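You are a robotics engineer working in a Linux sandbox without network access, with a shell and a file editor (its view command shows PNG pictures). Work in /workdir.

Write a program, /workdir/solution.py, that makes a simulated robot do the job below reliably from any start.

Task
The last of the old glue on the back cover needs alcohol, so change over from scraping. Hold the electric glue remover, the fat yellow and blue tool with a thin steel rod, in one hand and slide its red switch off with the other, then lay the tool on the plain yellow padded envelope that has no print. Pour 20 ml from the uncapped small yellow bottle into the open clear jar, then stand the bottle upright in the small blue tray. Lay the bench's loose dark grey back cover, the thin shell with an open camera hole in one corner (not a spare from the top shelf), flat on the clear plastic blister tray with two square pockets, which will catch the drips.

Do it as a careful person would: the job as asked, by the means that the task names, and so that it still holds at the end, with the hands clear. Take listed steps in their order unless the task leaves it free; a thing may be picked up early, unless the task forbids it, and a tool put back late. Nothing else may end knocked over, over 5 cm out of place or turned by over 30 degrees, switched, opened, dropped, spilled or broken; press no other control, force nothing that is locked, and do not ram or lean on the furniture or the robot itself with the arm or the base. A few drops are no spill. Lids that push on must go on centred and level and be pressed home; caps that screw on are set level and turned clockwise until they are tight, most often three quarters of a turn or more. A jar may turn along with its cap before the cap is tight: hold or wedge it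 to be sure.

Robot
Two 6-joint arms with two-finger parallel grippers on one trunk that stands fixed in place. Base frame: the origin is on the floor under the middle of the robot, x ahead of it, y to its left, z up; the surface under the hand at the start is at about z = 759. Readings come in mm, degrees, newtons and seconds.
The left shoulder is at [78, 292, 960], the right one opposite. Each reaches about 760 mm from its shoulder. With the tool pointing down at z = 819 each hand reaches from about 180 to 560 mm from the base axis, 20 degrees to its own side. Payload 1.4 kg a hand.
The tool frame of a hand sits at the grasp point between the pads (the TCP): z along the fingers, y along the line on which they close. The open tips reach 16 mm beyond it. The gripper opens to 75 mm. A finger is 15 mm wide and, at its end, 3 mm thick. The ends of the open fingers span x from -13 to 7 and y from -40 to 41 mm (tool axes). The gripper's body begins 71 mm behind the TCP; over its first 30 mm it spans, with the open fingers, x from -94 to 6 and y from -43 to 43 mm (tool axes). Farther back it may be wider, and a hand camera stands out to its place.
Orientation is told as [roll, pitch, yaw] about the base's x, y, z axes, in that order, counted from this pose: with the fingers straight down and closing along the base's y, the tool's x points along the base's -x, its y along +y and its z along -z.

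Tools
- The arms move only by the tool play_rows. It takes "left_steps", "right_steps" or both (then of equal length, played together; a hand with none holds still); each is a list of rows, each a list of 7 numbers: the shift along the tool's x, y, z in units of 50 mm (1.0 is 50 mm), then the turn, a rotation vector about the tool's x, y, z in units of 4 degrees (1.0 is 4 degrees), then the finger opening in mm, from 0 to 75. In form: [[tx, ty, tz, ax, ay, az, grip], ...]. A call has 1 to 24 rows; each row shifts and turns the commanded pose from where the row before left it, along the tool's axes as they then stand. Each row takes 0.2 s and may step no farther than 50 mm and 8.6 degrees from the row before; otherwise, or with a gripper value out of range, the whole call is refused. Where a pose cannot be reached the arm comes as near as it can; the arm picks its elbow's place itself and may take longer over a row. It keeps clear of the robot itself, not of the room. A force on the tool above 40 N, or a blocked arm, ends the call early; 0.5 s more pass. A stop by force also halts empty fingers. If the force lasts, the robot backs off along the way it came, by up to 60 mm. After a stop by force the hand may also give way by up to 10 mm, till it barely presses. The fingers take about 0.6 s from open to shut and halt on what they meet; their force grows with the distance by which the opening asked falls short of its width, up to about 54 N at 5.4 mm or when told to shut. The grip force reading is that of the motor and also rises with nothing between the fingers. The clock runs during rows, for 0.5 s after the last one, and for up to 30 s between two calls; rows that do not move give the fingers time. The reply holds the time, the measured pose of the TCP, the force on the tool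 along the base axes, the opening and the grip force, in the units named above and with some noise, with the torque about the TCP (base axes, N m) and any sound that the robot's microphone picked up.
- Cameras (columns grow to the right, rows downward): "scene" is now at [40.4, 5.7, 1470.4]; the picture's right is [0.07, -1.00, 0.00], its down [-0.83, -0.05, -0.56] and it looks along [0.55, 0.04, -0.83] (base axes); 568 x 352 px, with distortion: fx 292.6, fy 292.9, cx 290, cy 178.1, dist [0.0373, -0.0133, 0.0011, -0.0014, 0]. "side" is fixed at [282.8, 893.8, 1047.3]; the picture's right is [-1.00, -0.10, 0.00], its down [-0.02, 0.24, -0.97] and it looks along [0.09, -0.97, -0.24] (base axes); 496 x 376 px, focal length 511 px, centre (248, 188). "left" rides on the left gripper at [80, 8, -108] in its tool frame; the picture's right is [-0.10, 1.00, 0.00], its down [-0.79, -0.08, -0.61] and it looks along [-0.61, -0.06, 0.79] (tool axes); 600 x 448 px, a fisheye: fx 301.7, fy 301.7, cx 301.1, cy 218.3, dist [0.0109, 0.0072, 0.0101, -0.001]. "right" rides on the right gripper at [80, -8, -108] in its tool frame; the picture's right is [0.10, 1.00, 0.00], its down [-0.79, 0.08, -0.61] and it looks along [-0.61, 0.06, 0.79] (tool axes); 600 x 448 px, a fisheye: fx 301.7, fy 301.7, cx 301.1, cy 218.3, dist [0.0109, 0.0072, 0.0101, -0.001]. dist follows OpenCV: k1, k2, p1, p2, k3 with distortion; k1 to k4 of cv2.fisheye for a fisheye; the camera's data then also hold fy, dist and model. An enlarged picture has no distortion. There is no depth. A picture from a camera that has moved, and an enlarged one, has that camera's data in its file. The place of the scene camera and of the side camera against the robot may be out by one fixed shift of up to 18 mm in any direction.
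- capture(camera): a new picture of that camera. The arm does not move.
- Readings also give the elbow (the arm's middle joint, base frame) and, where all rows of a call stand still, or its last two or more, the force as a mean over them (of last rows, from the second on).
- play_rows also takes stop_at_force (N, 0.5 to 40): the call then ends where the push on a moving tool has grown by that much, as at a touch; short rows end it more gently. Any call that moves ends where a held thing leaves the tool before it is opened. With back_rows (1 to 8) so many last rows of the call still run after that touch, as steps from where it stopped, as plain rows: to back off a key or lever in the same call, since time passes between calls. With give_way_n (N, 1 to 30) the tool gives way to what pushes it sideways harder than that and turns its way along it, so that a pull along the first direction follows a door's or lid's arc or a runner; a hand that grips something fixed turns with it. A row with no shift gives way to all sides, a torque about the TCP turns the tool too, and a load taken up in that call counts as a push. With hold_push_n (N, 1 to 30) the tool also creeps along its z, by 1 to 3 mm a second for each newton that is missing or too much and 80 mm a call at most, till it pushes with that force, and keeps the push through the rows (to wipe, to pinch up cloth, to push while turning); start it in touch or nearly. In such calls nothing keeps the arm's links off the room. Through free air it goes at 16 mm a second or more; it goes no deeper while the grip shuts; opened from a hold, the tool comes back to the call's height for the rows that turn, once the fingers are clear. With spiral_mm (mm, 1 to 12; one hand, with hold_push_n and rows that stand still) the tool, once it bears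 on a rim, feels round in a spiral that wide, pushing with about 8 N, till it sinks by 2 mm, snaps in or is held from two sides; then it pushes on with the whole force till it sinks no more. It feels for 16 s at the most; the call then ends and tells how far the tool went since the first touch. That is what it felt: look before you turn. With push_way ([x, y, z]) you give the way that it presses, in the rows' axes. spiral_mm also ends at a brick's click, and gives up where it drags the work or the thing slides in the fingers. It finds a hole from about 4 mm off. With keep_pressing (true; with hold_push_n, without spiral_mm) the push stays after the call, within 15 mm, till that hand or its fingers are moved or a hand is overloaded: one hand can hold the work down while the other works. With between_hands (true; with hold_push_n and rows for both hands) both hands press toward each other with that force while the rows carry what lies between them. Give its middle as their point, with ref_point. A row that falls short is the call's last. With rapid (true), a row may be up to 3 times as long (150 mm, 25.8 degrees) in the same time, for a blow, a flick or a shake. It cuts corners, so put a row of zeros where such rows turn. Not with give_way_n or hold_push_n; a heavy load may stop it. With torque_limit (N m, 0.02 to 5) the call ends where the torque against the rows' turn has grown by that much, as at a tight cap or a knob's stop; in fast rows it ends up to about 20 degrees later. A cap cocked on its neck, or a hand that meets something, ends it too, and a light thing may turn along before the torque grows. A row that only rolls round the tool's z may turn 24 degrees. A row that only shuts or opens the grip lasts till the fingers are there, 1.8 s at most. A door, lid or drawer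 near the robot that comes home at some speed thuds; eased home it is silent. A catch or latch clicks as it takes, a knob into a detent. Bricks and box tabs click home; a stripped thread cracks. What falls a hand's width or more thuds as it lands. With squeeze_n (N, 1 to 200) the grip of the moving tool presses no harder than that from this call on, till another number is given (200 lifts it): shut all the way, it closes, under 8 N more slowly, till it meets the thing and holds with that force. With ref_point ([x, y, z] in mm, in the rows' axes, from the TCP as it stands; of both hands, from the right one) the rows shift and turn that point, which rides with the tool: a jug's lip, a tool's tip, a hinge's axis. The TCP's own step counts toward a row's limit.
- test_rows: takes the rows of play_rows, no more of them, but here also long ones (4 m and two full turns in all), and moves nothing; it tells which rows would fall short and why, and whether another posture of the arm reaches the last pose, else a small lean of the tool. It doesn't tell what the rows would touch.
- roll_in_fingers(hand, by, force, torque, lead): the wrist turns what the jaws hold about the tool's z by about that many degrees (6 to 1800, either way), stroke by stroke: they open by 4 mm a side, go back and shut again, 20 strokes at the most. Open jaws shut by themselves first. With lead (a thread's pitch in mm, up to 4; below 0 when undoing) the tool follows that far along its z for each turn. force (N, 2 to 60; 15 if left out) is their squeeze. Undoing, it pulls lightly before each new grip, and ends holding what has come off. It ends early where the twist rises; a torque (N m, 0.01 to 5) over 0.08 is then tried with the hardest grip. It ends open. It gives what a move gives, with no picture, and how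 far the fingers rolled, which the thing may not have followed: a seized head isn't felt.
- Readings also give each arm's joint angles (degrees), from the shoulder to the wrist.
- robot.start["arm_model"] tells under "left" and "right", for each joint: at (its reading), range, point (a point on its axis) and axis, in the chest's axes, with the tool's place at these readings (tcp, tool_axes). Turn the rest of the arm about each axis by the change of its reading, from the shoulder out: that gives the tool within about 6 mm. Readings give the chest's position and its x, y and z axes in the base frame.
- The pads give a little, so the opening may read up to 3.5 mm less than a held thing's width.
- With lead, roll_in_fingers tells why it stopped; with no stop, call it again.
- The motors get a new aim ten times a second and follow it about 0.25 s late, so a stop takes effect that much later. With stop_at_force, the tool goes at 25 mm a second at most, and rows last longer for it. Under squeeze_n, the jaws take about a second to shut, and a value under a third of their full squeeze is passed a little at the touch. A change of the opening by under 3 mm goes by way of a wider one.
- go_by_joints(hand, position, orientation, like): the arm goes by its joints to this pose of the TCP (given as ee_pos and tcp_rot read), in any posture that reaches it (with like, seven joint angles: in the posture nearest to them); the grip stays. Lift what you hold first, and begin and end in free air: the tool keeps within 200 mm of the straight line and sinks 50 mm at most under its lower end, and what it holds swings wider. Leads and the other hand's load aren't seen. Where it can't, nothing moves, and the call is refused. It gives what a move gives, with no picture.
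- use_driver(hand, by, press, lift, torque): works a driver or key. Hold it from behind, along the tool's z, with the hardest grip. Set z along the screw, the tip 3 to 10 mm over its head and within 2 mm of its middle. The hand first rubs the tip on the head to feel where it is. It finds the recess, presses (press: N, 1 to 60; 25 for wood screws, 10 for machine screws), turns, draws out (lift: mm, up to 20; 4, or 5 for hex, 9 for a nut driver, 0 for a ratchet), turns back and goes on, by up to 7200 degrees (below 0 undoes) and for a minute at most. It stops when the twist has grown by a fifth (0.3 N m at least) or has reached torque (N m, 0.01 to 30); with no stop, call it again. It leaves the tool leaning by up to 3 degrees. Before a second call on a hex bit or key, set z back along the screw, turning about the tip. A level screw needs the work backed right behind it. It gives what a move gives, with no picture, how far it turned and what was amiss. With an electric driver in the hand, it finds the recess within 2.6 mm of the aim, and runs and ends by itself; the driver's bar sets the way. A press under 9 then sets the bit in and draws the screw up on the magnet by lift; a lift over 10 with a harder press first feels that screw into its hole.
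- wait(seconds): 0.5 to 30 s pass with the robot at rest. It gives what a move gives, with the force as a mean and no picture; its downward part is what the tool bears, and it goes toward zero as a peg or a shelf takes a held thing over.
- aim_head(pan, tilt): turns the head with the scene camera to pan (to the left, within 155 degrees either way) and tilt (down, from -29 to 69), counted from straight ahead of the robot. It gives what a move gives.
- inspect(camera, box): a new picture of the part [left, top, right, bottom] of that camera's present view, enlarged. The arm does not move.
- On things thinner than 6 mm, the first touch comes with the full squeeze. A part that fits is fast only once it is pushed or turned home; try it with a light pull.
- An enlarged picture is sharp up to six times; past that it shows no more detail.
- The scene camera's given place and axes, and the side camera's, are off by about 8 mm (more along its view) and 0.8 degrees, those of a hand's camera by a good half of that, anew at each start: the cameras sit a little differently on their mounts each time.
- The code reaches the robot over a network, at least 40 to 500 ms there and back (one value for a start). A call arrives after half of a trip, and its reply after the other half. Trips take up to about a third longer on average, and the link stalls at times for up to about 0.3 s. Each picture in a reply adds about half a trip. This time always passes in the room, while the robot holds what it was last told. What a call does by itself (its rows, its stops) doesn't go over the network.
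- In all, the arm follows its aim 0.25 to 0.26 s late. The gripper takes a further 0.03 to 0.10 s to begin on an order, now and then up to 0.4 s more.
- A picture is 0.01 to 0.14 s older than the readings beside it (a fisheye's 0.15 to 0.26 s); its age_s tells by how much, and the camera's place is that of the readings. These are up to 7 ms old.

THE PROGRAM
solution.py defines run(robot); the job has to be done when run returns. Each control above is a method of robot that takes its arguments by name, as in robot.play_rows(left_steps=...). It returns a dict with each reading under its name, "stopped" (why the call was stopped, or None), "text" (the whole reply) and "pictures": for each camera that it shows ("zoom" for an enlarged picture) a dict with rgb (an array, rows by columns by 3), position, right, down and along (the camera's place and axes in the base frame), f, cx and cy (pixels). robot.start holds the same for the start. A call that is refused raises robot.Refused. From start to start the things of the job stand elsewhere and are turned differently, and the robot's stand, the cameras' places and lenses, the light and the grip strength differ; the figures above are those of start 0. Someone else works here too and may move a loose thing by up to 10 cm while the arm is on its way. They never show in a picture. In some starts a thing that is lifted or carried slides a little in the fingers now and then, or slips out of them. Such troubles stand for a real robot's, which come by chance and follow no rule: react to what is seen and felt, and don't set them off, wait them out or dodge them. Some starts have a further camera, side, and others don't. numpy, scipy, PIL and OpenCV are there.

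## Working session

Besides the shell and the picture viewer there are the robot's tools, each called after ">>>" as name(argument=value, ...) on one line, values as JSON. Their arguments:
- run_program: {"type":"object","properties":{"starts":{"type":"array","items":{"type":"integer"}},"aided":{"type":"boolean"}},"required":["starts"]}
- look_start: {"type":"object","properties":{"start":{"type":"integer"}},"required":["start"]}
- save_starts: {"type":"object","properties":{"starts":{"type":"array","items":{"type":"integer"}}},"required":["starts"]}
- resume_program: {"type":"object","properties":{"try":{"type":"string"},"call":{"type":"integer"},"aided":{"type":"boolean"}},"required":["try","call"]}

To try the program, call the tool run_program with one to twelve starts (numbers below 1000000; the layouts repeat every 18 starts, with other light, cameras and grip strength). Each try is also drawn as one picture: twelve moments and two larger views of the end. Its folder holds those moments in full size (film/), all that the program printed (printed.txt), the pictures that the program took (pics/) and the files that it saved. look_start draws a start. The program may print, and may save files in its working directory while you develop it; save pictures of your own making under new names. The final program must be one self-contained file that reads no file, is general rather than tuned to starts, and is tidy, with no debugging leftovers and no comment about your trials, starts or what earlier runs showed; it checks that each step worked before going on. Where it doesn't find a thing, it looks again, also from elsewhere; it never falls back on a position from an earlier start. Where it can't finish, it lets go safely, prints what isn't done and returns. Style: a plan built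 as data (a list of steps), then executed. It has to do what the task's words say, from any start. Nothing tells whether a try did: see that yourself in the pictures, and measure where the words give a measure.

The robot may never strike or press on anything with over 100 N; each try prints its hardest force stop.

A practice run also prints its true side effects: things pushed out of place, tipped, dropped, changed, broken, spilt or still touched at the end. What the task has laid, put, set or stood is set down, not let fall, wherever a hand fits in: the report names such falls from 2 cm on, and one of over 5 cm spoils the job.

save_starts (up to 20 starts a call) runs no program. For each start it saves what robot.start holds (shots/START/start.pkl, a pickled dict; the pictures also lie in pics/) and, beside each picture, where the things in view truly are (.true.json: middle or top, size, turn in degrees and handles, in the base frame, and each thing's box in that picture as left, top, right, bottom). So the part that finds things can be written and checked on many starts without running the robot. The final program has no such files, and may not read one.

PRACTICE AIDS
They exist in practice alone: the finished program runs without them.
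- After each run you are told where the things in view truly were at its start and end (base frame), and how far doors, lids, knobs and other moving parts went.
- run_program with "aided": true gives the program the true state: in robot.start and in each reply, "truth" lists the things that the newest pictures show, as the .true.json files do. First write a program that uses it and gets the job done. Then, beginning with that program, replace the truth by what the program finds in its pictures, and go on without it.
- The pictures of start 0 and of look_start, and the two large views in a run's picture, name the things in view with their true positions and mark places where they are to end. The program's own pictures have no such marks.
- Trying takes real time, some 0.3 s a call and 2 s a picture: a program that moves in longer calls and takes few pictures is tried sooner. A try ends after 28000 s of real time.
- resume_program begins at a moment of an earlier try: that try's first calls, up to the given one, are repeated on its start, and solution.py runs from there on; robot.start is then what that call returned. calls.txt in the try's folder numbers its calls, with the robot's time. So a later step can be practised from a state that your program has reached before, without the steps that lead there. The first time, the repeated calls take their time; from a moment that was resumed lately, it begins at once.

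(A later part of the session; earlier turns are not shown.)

>>> run_program(starts=[42,43,44,45,46,47,48,49,50,51])

```text
start 42: the program ran to its end; ended at 710 s after 372 calls; force stops 0; side effects: driver silver was pushed out of place; picture: runs/016_start42/film.png
truly, at the start (base frame, mm): electric glue remover middle [533.0, 229.0, 772.0], turned -38.0 degrees; glue remover switch middle [532.0, 229.0, 787.0], slid to 6.0 (shut 0.0, open 6.0); wide padded envelope middle [271.0, 395.0, 761.0], turned 140.0 degrees; yellow needle bottle middle [411.0, 56.0, 806.0], turned -106.0 degrees; alcohol jar middle [381.0, 168.0, 791.0], turned -165.0 degrees; screw tray middle [276.0, 153.0, 765.0], turned 55.0 degrees; phone back cover middle [264.0, -231.0, 760.0], turned -29.0 degrees; two-pocket blister tray middle [405.0, -169.0, 763.0], turned 166.0 degrees; charging cable middle [535.0, -299.0, 764.0]; clamping rubber band middle [645.0, -245.0, 766.0]; rubber-banded phone middle [645.0, -245.0, 766.0], turned -24.0 degrees; replacement screen middle [608.0, -157.0, 761.0], turned -29.0 degrees; glue tube cap middle [680.0, -380.0, 773.0], turned -90.0 degrees; charging board middle [602.0, -45.0, 761.0], turned -94.0 degrees; needle cap middle [450.0, 500.0, 783.0], turned -90.0 degrees; charging plug middle [546.0, 1.0, 767.0], turned -9.0 degrees
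truly, at the end (base frame, mm): electric glue remover middle [274.0, 395.0, 774.0], turned 63.0 degrees; wide padded envelope middle [273.0, 395.0, 760.0], turned 140.0 degrees; yellow needle bottle middle [278.0, 155.0, 809.0], turned -92.0 degrees; alcohol jar middle [381.0, 168.0, 791.0], turned -165.0 degrees; screw tray middle [276.0, 153.0, 765.0], turned 55.0 degrees; phone back cover middle [406.0, -178.0, 764.0], turned -14.0 degrees; two-pocket blister tray middle [405.0, -172.0, 761.0], turned 167.0 degrees; glue remover rod middle [309.0, 464.0, 775.0], turned to 1785657.4 degrees (shut 0.0, open 360.0); needle cap middle [450.0, 500.0, 783.0], turned -90.0 degrees; jar lid middle [450.0, 600.0, 765.0], turned -90.0 degrees; charging cable middle [536.0, -302.0, 762.0]; microfibre cloth middle [598.0, -655.0, 761.0]
truly, parts that move: glue remover switch slides from 0 (shut) to 6 (open) mm: 6 at the start, -0 to 6 on the way, 0 at the end; screwdriver swivel turns from 0 (shut) to 360 (open) degrees: 0 at the start, 0 to 0 on the way, 0 at the end; glue remover rod turns from 0 (shut) to 360 (open) degrees: 287092 at the start, 287092 to 1.78566e+06 on the way, 1.78566e+06 at the end; charging port slides from 0 (shut) to 0 (open) mm: 0 at the start, 0 to 0 on the way, 0 at the end
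36 take the tool is not in the hand
Done: 22.1 of 20 ml poured

start 43: the program ran to its end; ended at 472 s after 348 calls; force stops 0; side effects: none; picture: runs/016_start43/film.png
truly, at the start (base frame, mm): electric glue remover middle [633.0, 229.0, 772.0], turned -38.0 degrees; wide padded envelope middle [422.0, 407.0, 761.0], turned -51.0 degrees; yellow needle bottle middle [352.0, 24.0, 806.0], turned -68.0 degrees; alcohol jar middle [516.0, 210.0, 791.0], turned -64.0 degrees; screw tray middle [362.0, 143.0, 765.0], turned 140.0 degrees; phone back cover middle [350.0, -132.0, 760.0], turned -75.0 degrees; two-pocket blister tray middle [503.0, -211.0, 761.0], turned -8.0 degrees; charging cable middle [635.0, -301.0, 762.0]; replacement screen middle [708.0, -157.0, 761.0], turned -29.0 degrees; clamping rubber band middle [745.0, -245.0, 766.0]; rubber-banded phone middle [745.0, -245.0, 766.0], turned -24.0 degrees; glue tube cap middle [780.0, -380.0, 773.0], turned -90.0 degrees; charging plug middle [646.0, 1.0, 767.0], turned -9.0 degrees; glue tube middle [790.0, -117.0, 772.0], turned -66.0 degrees
truly, at the end (base frame, mm): electric glue remover middle [423.0, 405.0, 774.0], turned 39.0 degrees; wide padded envelope middle [422.0, 407.0, 760.0], turned -51.0 degrees; yellow needle bottle middle [364.0, 144.0, 809.0], turned -43.0 degrees; alcohol jar middle [516.0, 210.0, 791.0], turned -64.0 degrees; screw tray middle [362.0, 143.0, 765.0], turned 140.0 degrees; phone back cover middle [510.0, -205.0, 764.0], turned 171.0 degrees; two-pocket blister tray middle [508.0, -208.0, 761.0], turned -8.0 degrees; glue remover rod middle [483.0, 454.0, 775.0], turned to 688920.3 degrees (shut 0.0, open 360.0); needle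 cap middle [550.0, 500.0, 783.0], turned -90.0 degrees; jar lid middle [550.0, 600.0, 765.0], turned -90.0 degrees
truly, parts that move: glue remover switch slides from 0 (shut) to 6 (open) mm: 6 at the start, 0 to 6 on the way, 0 at the end; screwdriver swivel turns from 0 (shut) to 360 (open) degrees: 0 at the start, 0 to 0 on the way, 0 at the end; glue remover rod turns from 0 (shut) to 360 (open) degrees: 267627 at the start, 267627 to 688920 on the way, 688920 at the end; charging port slides from 0 (shut) to 0 (open) mm: -0 at the start, -0 to -0 on the way, -0 at the end
Done: 21.0 of 20 ml poured

start 44: the program ran to its end; ended at 497 s after 315 calls; force stops 0; side effects: none; picture: runs/016_start44/film.png
truly, at the start (base frame, mm): electric glue remover middle [583.0, 179.0, 772.0], turned -38.0 degrees; glue remover switch middle [582.0, 179.0, 787.0], slid to 6.0 (shut 0.0, open 6.0); wide padded envelope middle [354.0, 385.0, 761.0], turned -150.0 degrees; yellow needle bottle middle [437.0, 86.0, 806.0], turned -18.0 degrees; alcohol jar middle [369.0, 188.0, 791.0], turned -173.0 degrees; screw tray middle [356.0, 6.0, 765.0], turned -161.0 degrees; phone back cover middle [284.0, -211.0, 760.0], turned 27.0 degrees; two-pocket blister tray middle [445.0, -180.0, 761.0], turned 176.0 degrees; charging cable middle [585.0, -351.0, 762.0]; replacement screen middle [658.0, -207.0, 761.0], turned -29.0 degrees; clamping rubber band middle [695.0, -295.0, 766.0]; rubber-banded phone middle [695.0, -295.0, 766.0], turned -24.0 degrees; charging plug middle [596.0, -49.0, 767.0], turned -9.0 degrees; charging board middle [652.0, -95.0, 761.0], turned -94.0 degrees; glue tube cap middle [730.0, -430.0, 773.0], turned -90.0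 degrees; glue tube middle [740.0, -167.0, 772.0], turned -66.0 degrees
truly, at the end (base frame, mm): electric glue remover middle [351.0, 390.0, 774.0], turned -60.0 degrees; wide padded envelope middle [354.0, 385.0, 760.0], turned -150.0 degrees; yellow needle bottle middle [355.0, 9.0, 809.0], turned -23.0 degrees; alcohol jar middle [369.0, 188.0, 791.0], turned -173.0 degrees; screw tray middle [356.0, 6.0, 765.0], turned -161.0 degrees; phone back cover middle [449.0, -182.0, 764.0], turned 176.0 degrees; two-pocket blister tray middle [450.0, -180.0, 761.0], turned 176.0 degrees; glue remover rod middle [390.0, 323.0, 775.0], turned to 647539.6 degrees (shut 0.0, open 360.0); needle cap middle [500.0, 450.0, 783.0], turned -90.0 degrees; jar lid middle [500.0, 550.0, 765.0], turned -90.0 degrees; charging cable middle [585.0, -351.0, 762.0]
truly, parts that move: glue remover switch slides from 0 (shut) to 6 (open) mm: 6 at the start, 0 to 6 on the way, -0 at the end; screwdriver swivel turns from 0 (shut) to 360 (open) degrees: 0 at the start, 0 to 0 on the way, 0 at the end; glue remover rod turns from 0 (shut) to 360 (open) degrees: 274205 at the start, 274205 to 647540 on the way, 647540 at the end; charging port slides from 0 (shut) to 0 (open) mm: -0 at the start, -0 to -0 on the way, -0 at the end
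Done: 20.2 of 20 ml poured

start 45: the program ran to its end; ended at 464 s after 326 calls; force stops 0; side effects: none; picture: runs/016_start45/film.png
truly, at the start (base frame, mm): electric glue remover middle [683.0, 78.0, 772.0], turned -38.0 degrees; wide padded envelope middle [460.0, 213.0, 761.0], turned -100.0 degrees; yellow needle bottle middle [502.0, -18.0, 806.0], turned 50.0 degrees; alcohol jar middle [445.0, 62.0, 791.0], turned 2.0 degrees; screw tray middle [408.0, -36.0, 765.0], turned -106.0 degrees; phone back cover middle [414.0, -352.0, 760.0], turned -43.0 degrees; two-pocket blister tray middle [579.0, -328.0, 761.0], turned -6.0 degrees; jar lid middle [600.0, 450.0, 765.0], turned -90.0 degrees; needle cap middle [600.0, 350.0, 783.0], turned -90.0 degrees
truly, at the end (base frame, mm): electric glue remover middle [464.0, 211.0, 774.0], turned -10.0 degrees; glue remover switch middle [457.0, 212.0, 789.0], slid to 0.0 (shut 0.0, open 6.0); wide padded envelope middle [460.0, 213.0, 760.0], turned -100.0 degrees; yellow needle bottle middle [406.0, -35.0, 809.0], turned 73.0 degrees; alcohol jar middle [445.0, 62.0, 791.0], turned 2.0 degrees; screw tray middle [408.0, -36.0, 765.0], turned -106.0 degrees; phone back cover middle [587.0, -325.0, 766.0], turned 160.0 degrees; two-pocket blister tray middle [594.0, -325.0, 761.0], turned -6.0 degrees; jar lid middle [600.0, 450.0, 765.0], turned -90.0 degrees; needle cap middle [600.0, 350.0, 783.0], turned -90.0 degrees; glue remover rod middle [540.0, 198.0, 775.0], turned to 733792.4 degrees (shut 0.0, open 360.0)
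truly, parts that move: glue remover switch slides from 0 (shut) to 6 (open) mm: 6 at the start, -0 to 6 on the way, 0 at the end; screwdriver swivel turns from 0 (shut) to 360 (open) degrees: 0 at the start, 0 to 0 on the way, 0 at the end; glue remover rod turns from 0 (shut) to 360 (open) degrees: 276146 at the start, 276146 to 733792 on the way, 733792 at the end; charging port slides from 0 (shut) to 0 (open) mm: -0 at the start, -0 to -0 on the way, -0 at the end
Done: 20.2 of 20 ml poured

start 46: the program ran to its end; ended at 482 s after 322 calls; force stops 0; side effects: none; picture: runs/016_start46/film.png
truly, at the start (base frame, mm): electric glue remover middle [633.0, 229.0, 772.0], turned -38.0 degrees; wide padded envelope middle [378.0, 383.0, 761.0], turned 148.0 degrees; yellow needle bottle middle [446.0, 2.0, 806.0], turned 49.0 degrees; alcohol jar middle [502.0, 106.0, 791.0], turned 121.0 degrees; screw tray middle [380.0, 176.0, 765.0], turned 159.0 degrees; phone back cover middle [344.0, -234.0, 760.0], turned 14.0 degrees; two-pocket blister tray middle [486.0, -251.0, 761.0], turned -172.0 degrees; charging cable middle [635.0, -301.0, 762.0]; replacement screen middle [708.0, -157.0, 761.0], turned -29.0 degrees; clamping rubber band middle [745.0, -245.0, 766.0]; rubber-banded phone middle [745.0, -245.0, 766.0], turned -24.0 degrees; glue tube cap middle [780.0, -380.0, 773.0], turned -90.0 degrees; charging plug middle [646.0, 1.0, 767.0], turned -9.0 degrees; needle cap middle [550.0, 500.0, 783.0], turned -90.0 degrees; charging board middle [702.0, -45.0, 761.0], turned -94.0 degrees; jar lid middle [550.0, 600.0, 765.0], turned -90.0 degrees
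truly, at the end (base frame, mm): electric glue remover middle [381.0, 378.0, 774.0], turned 58.0 degrees; wide padded envelope middle [380.0, 383.0, 760.0], turned 148.0 degrees; yellow needle bottle middle [377.0, 176.0, 809.0], turned -116.0 degrees; alcohol jar middle [502.0, 106.0, 791.0], turned 121.0 degrees; screw tray middle [380.0, 176.0, 765.0], turned 159.0 degrees; phone back cover middle [486.0, -253.0, 764.0], turned 10.0 degrees; two-pocket blister tray middle [485.0, -252.0, 761.0], turned -170.0 degrees; glue remover rod middle [421.0, 444.0, 775.0], turned to 669034.7 degrees (shut 0.0, open 360.0); needle cap middle [550.0, 500.0, 783.0], turned -90.0 degrees; jar lid middle [550.0, 600.0, 765.0], turned -90.0 degrees
truly, parts that move: glue remover switch slides from 0 (shut) to 6 (open) mm: 6 at the start, -0 to 6 on the way, 0 at the end; screwdriver swivel turns from 0 (shut) to 360 (open) degrees: 0 at the start, 0 to 0 on the way, 0 at the end; glue remover rod turns from 0 (shut) to 360 (open) degrees: 272965 at the start, 272965 to 669035 on the way, 669035 at the end; charging port slides from 0 (shut) to 0 (open) mm: -0 at the start, -0 to -0 on the way, -0 at the end
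Done: 20.0 of 20 ml poured

start 47: the program ran to its end; ended at 439 s after 328 calls; force stops 0; side effects: none; picture: runs/016_start47/film.png
truly, at the start (base frame, mm): electric glue remover middle [533.0, 179.0, 772.0], turned -38.0 degrees; glue remover switch middle [532.0, 179.0, 787.0], slid to 6.0 (shut 0.0, open 6.0); wide padded envelope middle [317.0, 347.0, 761.0], turned -63.0 degrees; yellow needle bottle middle [362.0, 11.0, 806.0], turned -30.0 degrees; alcohol jar middle [326.0, 113.0, 791.0], turned 67.0 degrees; screw tray middle [263.0, -18.0, 765.0], turned 91.0 degrees; phone back cover middle [230.0, -274.0, 760.0], turned 7.0 degrees; two-pocket blister tray middle [403.0, -266.0, 761.0], turned -8.0 degrees; charging cable middle [535.0, -351.0, 762.0]; replacement screen middle [608.0, -207.0, 761.0], turned -29.0 degrees; clamping rubber band middle [645.0, -295.0, 766.0]; rubber-banded phone middle [645.0, -295.0, 766.0], turned -24.0 degrees; charging board middle [602.0, -95.0, 761.0], turned -94.0 degrees; charging plug middle [546.0, -49.0, 767.0], turned -9.0 degrees; glue tube cap middle [680.0, -430.0, 773.0], turned -90.0 degrees; needle cap middle [450.0, 450.0, 783.0], turned -90.0 degrees
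truly, at the end (base frame, mm): electric glue remover middle [312.0, 341.0, 774.0], turned 42.0 degrees; wide padded envelope middle [317.0, 347.0, 760.0], turned -63.0 degrees; yellow needle bottle middle [262.0, -16.0, 809.0], turned -6.0 degrees; alcohol jar middle [326.0, 113.0, 791.0], turned 67.0 degrees; screw tray middle [263.0, -18.0, 765.0], turned 91.0 degrees; phone back cover middle [398.0, -271.0, 764.0], turned 172.0 degrees; two-pocket blister tray middle [394.0, -269.0, 761.0], turned -9.0 degrees; glue remover rod middle [370.0, 393.0, 775.0], turned to 638656.3 degrees (shut 0.0, open 360.0); needle cap middle [450.0, 450.0, 783.0], turned -90.0 degrees; jar lid middle [450.0, 550.0, 765.0], turned -90.0 degrees; charging cable middle [535.0, -351.0, 762.0]; solder reel middle [622.0, 600.0, 771.0], turned -90.0 degrees
truly, parts that move: glue remover switch slides from 0 (shut) to 6 (open) mm: 6 at the start, -0 to 6 on the way, 0 at the end; screwdriver swivel turns from 0 (shut) to 360 (open) degrees: 0 at the start, 0 to 0 on the way, 0 at the end; glue remover rod turns from 0 (shut) to 360 (open) degrees: 261372 at the start, 261372 to 638656 on the way, 638656 at the end; charging port slides from 0 (shut) to 0 (open) mm: -0 at the start, -0 to -0 on the way, -0 at the end
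Done: 21.7 of 20 ml poured

start 48: the program ran to its end; ended at 467 s after 317 calls; force stops 0; side effects: none; picture: runs/016_start48/film.png
truly, at the start (base frame, mm): electric glue remover middle [633.0, 179.0, 772.0], turned -38.0 degrees; wide padded envelope middle [359.0, 306.0, 761.0], turned 158.0 degrees; yellow needle bottle middle [417.0, -98.0, 806.0], turned -81.0 degrees; alcohol jar middle [462.0, 87.0, 791.0], turned 127.0 degrees; screw tray middle [362.0, 70.0, 765.0], turned 125.0 degrees; phone back cover middle [336.0, -330.0, 760.0], turned 157.0 degrees; two-pocket blister tray middle [511.0, -265.0, 761.0], turned 176.0 degrees; charging cable middle [636.0, -352.0, 762.0]; replacement screen middle [708.0, -207.0, 761.0], turned -29.0 degrees; clamping rubber band middle [745.0, -295.0, 766.0]; rubber-banded phone middle [745.0, -295.0, 766.0], turned -24.0 degrees; charging plug middle [646.0, -49.0, 767.0], turned -9.0 degrees; charging board middle [702.0, -95.0, 761.0], turned -94.0 degrees; needle cap middle [550.0, 450.0, 783.0], turned -90.0 degrees; jar lid middle [550.0, 550.0, 765.0], turned -90.0 degrees; glue tube cap middle [780.0, -430.0, 773.0], turned -90.0 degrees
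truly, at the end (base frame, mm): electric glue remover middle [358.0, 302.0, 774.0], turned 68.0 degrees; wide padded envelope middle [359.0, 306.0, 760.0], turned 158.0 degrees; yellow needle bottle middle [363.0, 72.0, 809.0], turned -47.0 degrees; alcohol jar middle [462.0, 87.0, 791.0], turned 127.0 degrees; screw tray middle [362.0, 70.0, 765.0], turned 124.0 degrees; phone back cover middle [509.0, -266.0, 764.0], turned 0.0 degrees; two-pocket blister tray middle [505.0, -266.0, 761.0], turned 177.0 degrees; glue remover rod middle [386.0, 374.0, 775.0], turned to 662898.1 degrees (shut 0.0, open 360.0); needle cap middle [550.0, 450.0, 783.0], turned -90.0 degrees; jar lid middle [550.0, 550.0, 765.0], turned -90.0 degrees
truly, parts that move: glue remover switch slides from 0 (shut) to 6 (open) mm: 6 at the start, -0 to 6 on the way, 0 at the end; screwdriver swivel turns from 0 (shut) to 360 (open) degrees: 0 at the start, 0 to 0 on the way, 0 at the end; glue remover rod turns from 0 (shut) to 360 (open) degrees: 262558 at the start, 262558 to 662898 on the way, 662898 at the end; charging port slides from 0 (shut) to 0 (open) mm: -0 at the start, -0 to -0 on the way, -0 at the end; top pedestal drawer slides from 0 (shut) to 455 (open) mm: 0 at the start, 0 to 0 on the way, 0 at the end
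Done: 19.3 of 20 ml poured

start 49: the program ran to its end; ended at 523 s after 326 calls; force stops 0; side effects: none; picture: runs/016_start49/film.png
truly, at the start (base frame, mm): electric glue remover middle [583.0, 229.0, 772.0], turned -38.0 degrees; glue remover switch middle [582.0, 229.0, 787.0], slid to 6.0 (shut 0.0, open 6.0); wide padded envelope middle [318.0, 362.0, 761.0], turned 176.0 degrees; yellow needle bottle middle [400.0, -7.0, 806.0], turned 149.0 degrees; alcohol jar middle [477.0, 115.0, 791.0], turned 137.0 degrees; screw tray middle [271.0, 155.0, 765.0], turned -2.0 degrees; phone back cover middle [298.0, -119.0, 760.0], turned 103.0 degrees; two-pocket blister tray middle [470.0, -223.0, 761.0], turned -159.0 degrees; charging cable middle [587.0, -303.0, 763.0]; replacement screen middle [658.0, -157.0, 761.0], turned -29.0 degrees; clamping rubber band middle [695.0, -245.0, 766.0]; rubber-banded phone middle [695.0, -245.0, 766.0], turned -24.0 degrees; glue tube cap middle [730.0, -380.0, 773.0], turned -90.0 degrees; charging plug middle [596.0, 1.0, 767.0], turned -9.0 degrees; charging board middle [652.0, -45.0, 761.0], turned -94.0 degrees; glue tube middle [740.0, -117.0, 772.0], turned -66.0 degrees
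truly, at the end (base frame, mm): electric glue remover middle [319.0, 358.0, 774.0], turned 86.0 degrees; glue remover switch middle [319.0, 351.0, 789.0], slid to 0.0 (shut 0.0, open 6.0); wide padded envelope middle [318.0, 362.0, 760.0], turned 176.0 degrees; yellow needle bottle middle [270.0, 155.0, 809.0], turned -35.0 degrees; alcohol jar middle [477.0, 115.0, 791.0], turned 137.0 degrees; screw tray middle [271.0, 155.0, 765.0], turned -2.0 degrees; phone back cover middle [466.0, -219.0, 767.0], turned 21.0 degrees; two-pocket blister tray middle [471.0, -221.0, 761.0], turned -159.0 degrees; glue remover rod middle [324.0, 435.0, 775.0], turned to 693201.3 degrees (shut 0.0, open 360.0); needle cap middle [500.0, 500.0, 783.0], turned -90.0 degrees; jar lid middle [500.0, 600.0, 765.0], turned -90.0 degrees; charging cable middle [587.0, -303.0, 763.0]
truly, parts that move: glue remover switch slides from 0 (shut) to 6 (open) mm: 6 at the start, 0 to 6 on the way, 0 at the end; screwdriver swivel turns from 0 (shut) to 360 (open) degrees: 0 at the start, 0 to 0 on the way, 0 at the end; glue remover rod turns from 0 (shut) to 360 (open) degrees: 271563 at the start, 271563 to 693201 on the way, 693201 at the end; charging port slides from 0 (shut) to 0 (open) mm: -0 at the start, -0 to -0 on the way, -0 at the end
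129 pour the level in the jar cannot be read
Done: 20.2 of 20 ml poured

start 50: the program ran to its end; ended at 482 s after 308 calls; force stops 0; side effects: none; picture: runs/016_start50/film.png
truly, at the start (base frame, mm): electric glue remover middle [633.0, 229.0, 772.0], turned -38.0 degrees; wide padded envelope middle [364.0, 382.0, 761.0], turned -28.0 degrees; yellow needle bottle middle [455.0, 105.0, 806.0], turned -163.0 degrees; alcohol jar middle [517.0, 227.0, 791.0], turned 53.0 degrees; screw tray middle [398.0, 26.0, 765.0], turned -15.0 degrees; phone back cover middle [350.0, -196.0, 760.0], turned -17.0 degrees; two-pocket blister tray middle [531.0, -205.0, 762.0], turned 65.0 degrees; charging cable middle [636.0, -300.0, 763.0]; replacement screen middle [708.0, -157.0, 761.0], turned -29.0 degrees; clamping rubber band middle [745.0, -245.0, 766.0]; rubber-banded phone middle [745.0, -245.0, 766.0], turned -24.0 degrees; glue tube cap middle [780.0, -380.0, 773.0], turned -90.0 degrees; charging plug middle [646.0, 1.0, 767.0], turned -9.0 degrees; charging board middle [702.0, -45.0, 761.0], turned -94.0 degrees; needle cap middle [550.0, 500.0, 783.0], turned -90.0 degrees; glue tube middle [790.0, -117.0, 772.0], turned -66.0 degrees
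truly, at the end (base frame, mm): electric glue remover middle [365.0, 379.0, 774.0], turned 62.0 degrees; wide padded envelope middle [364.0, 382.0, 760.0], turned -28.0 degrees; yellow needle bottle middle [396.0, 25.0, 809.0], turned 7.0 degrees; alcohol jar middle [517.0, 227.0, 791.0], turned 53.0 degrees; screw tray middle [398.0, 26.0, 765.0], turned -15.0 degrees; phone back cover middle [535.0, -202.0, 768.0], turned -121.0 degrees; two-pocket blister tray middle [532.0, -206.0, 762.0], turned 65.0 degrees; glue remover rod middle [402.0, 447.0, 775.0], turned to 687173.3 degrees (shut 0.0, open 360.0); needle cap middle [550.0, 500.0, 783.0], turned -90.0 degrees; jar lid middle [550.0, 600.0, 765.0], turned -90.0 degrees
truly, parts that move: glue remover switch slides from 0 (shut) to 6 (open) mm: 6 at the start, 0 to 6 on the way, 0 at the end; screwdriver swivel turns from 0 (shut) to 360 (open) degrees: 0 at the start, 0 to 0 on the way, 0 at the end; glue remover rod turns from 0 (shut) to 360 (open) degrees: 274043 at the start, 274043 to 687173 on the way, 687173 at the end; charging port slides from 0 (shut) to 0 (open) mm: -0 at the start, -0 to -0 on the way, -0 at the end; glue tube nozzle slides from 0 (shut) to 0 (open) mm: -0 at the start, -0 to -0 on the way, -0 at the end
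Done: 19.6 of 20 ml poured

start 51: the program ran to its end; ended at 922 s after 612 calls; force stops 0; side effects: none; picture: runs/016_start51/film.png
truly, at the start (base frame, mm): electric glue remover middle [583.0, 178.0, 772.0], turned -38.0 degrees; wide padded envelope middle [402.0, 332.0, 761.0], turned 80.0 degrees; yellow needle bottle middle [412.0, -51.0, 806.0], turned 84.0 degrees; alcohol jar middle [381.0, 30.0, 791.0], turned -22.0 degrees; screw tray middle [333.0, -65.0, 765.0], turned 10.0 degrees; phone back cover middle [323.0, -265.0, 760.0], turned -31.0 degrees; two-pocket blister tray middle [470.0, -180.0, 761.0], turned -161.0 degrees; needle cap middle [500.0, 450.0, 783.0], turned -90.0 degrees; charging plug middle [596.0, -49.0, 767.0], turned -9.0 degrees; opened phone middle [611.0, 48.0, 766.0], turned -9.0 degrees; screwdriver swivel middle [642.0, 169.0, 768.0], turned to 0.0 degrees (shut 0.0, open 360.0); glue remover rod middle [644.0, 131.0, 773.0], turned to 42241.7 degrees (shut 0.0, open 360.0)
truly, at the end (base frame, mm): electric glue remover middle [397.0, 336.0, 774.0], turned -9.0 degrees; wide padded envelope middle [402.0, 332.0, 760.0], turned 80.0 degrees; yellow needle bottle middle [335.0, -64.0, 809.0], turned 83.0 degrees; alcohol jar middle [381.0, 30.0, 791.0], turned -22.0 degrees; screw tray middle [333.0, -65.0, 765.0], turned 10.0 degrees; phone back cover middle [474.0, -185.0, 767.0], turned 20.0 degrees; two-pocket blister tray middle [471.0, -183.0, 761.0], turned -162.0 degrees; needle cap middle [500.0, 450.0, 783.0], turned -90.0 degrees; glue remover rod middle [474.0, 324.0, 775.0], turned to 2837117.0 degrees (shut 0.0, open 360.0); jar lid middle [500.0, 550.0, 765.0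], turned -90.0 degrees; charging cable middle [586.0, -353.0, 763.0]
truly, parts that move: screwdriver swivel turns from 0 (shut) to 360 (open) degrees: 0 at the start, 0 to 0 on the way, 0 at the end; glue remover rod turns from 0 (shut) to 360 (open) degrees: 42241.7 at the start, 42241.7 to 2.83712e+06 on the way, 2.83712e+06 at the end; glue remover switch slides from 0 (shut) to 6 (open) mm: 6 at the start, -0 to 6 on the way, 0 at the end; charging port slides from 0 (shut) to 0 (open) mm: -0 at the start, -0 to -0 on the way, -0 at the end
150 switch_off the switch stays on
265 switch_off the switch stays on
Done: 22.2 of 20 ml poured
```

```bash
cd /workdir/dev; wc -l *.py | tail -80 | grep -E "a_geom|b_arm|c_vision|d_shapes|e_job|f_plan|dbg"; python sm.py 016_start42 | head -80
```

```text
    74 a_geom.py
   173 b_arm.py
   292 c_vision.py
    67 d_shapes.py
    85 dbg.py
    95 dbg_roll.py
   609 e_job.py
    54 f_plan.py
016_start42  S.911.971.94.92.75.78
  13 TAKE too:sp.99@9 jar:sp.96 too:sp.99@7.97@6 too:ch.62 !!check_hold Trouble('the tool is not in the hand') !!take Trouble('the tool is not in the hand')
  36 TAKE too:sp.92@10 jar:sp.96
  39 ROLL_BACK too:sp.93@9.99@9 jar:sp.96
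  55 ROLL_BACK too:sp1@9.98@10 jar:sp.97 too:sp.98@8.98@7 too:ch.72.69
  85 SWITCH_OFF too:ch.89 too:se.66 <swi F> too:se.56 <swi F> <low -2.2> <lam F> too:se.61 <swi T> too:se.59 <swi T>
  120 LAY env:sp.91@-8 too:ch.73 env:sp.94@-1 too:ch.69 env:sp.90@2 <low 4.5> env:sp.92@1 too:sp.98@11 env:sp.87@1
  145 TAKE bot:sp.97@1 jar:sp.92 bot:sp1@-7.86@-7 bot:ch.79.79
  163 POUR jar:sp.92 bot:ch.79 jar:wa.92 bot:ch.79 jar:sp.98 bot:ch.79 jar:sp.98 bot:ch.79 jar:sp.95 bot:ch.79 jar:sp.97 bot:ch.79 jar:sp.97 bot:ch.79 jar:sp.96 bot:ch.79 jar:sp.97 bot:ch.80 jar:sp.96 bot:ch.83 jar:sp.95 bot:ch.83 jar:sp.96 bot:ch.85 jar:sp.96 bot:ch.86 jar:sp.97 bot:ch.86 jar:sp.97 bot:ch.88 jar:sp.96 bot:ch.85 jar:sp.89 g4 7 10 10 11 14 16 17 17 18 18 18 18 19 19 19 19 22 22
  278 LAY tra:sp1@-2 jar:sp.94 bot:ch.79 tra:sp.82@-6 bot:ch.79 tra:sp.74@-6 <low -2.6> tra:sp.97@-7 bot:sp.86@-6 tra:sp.99@-6
  308 TAKE cov:sp1@-21@-21@-2 <low 1.0> cov:ch1.99
  331 LAY bli:sp.95@4 cov:ch1 bli:sp.91@6 cov:ch.98 bli:sp.38@2 <low -9.3> bli:sp.77@-1 cov:sp.98@5 bli:sp.90@2
```

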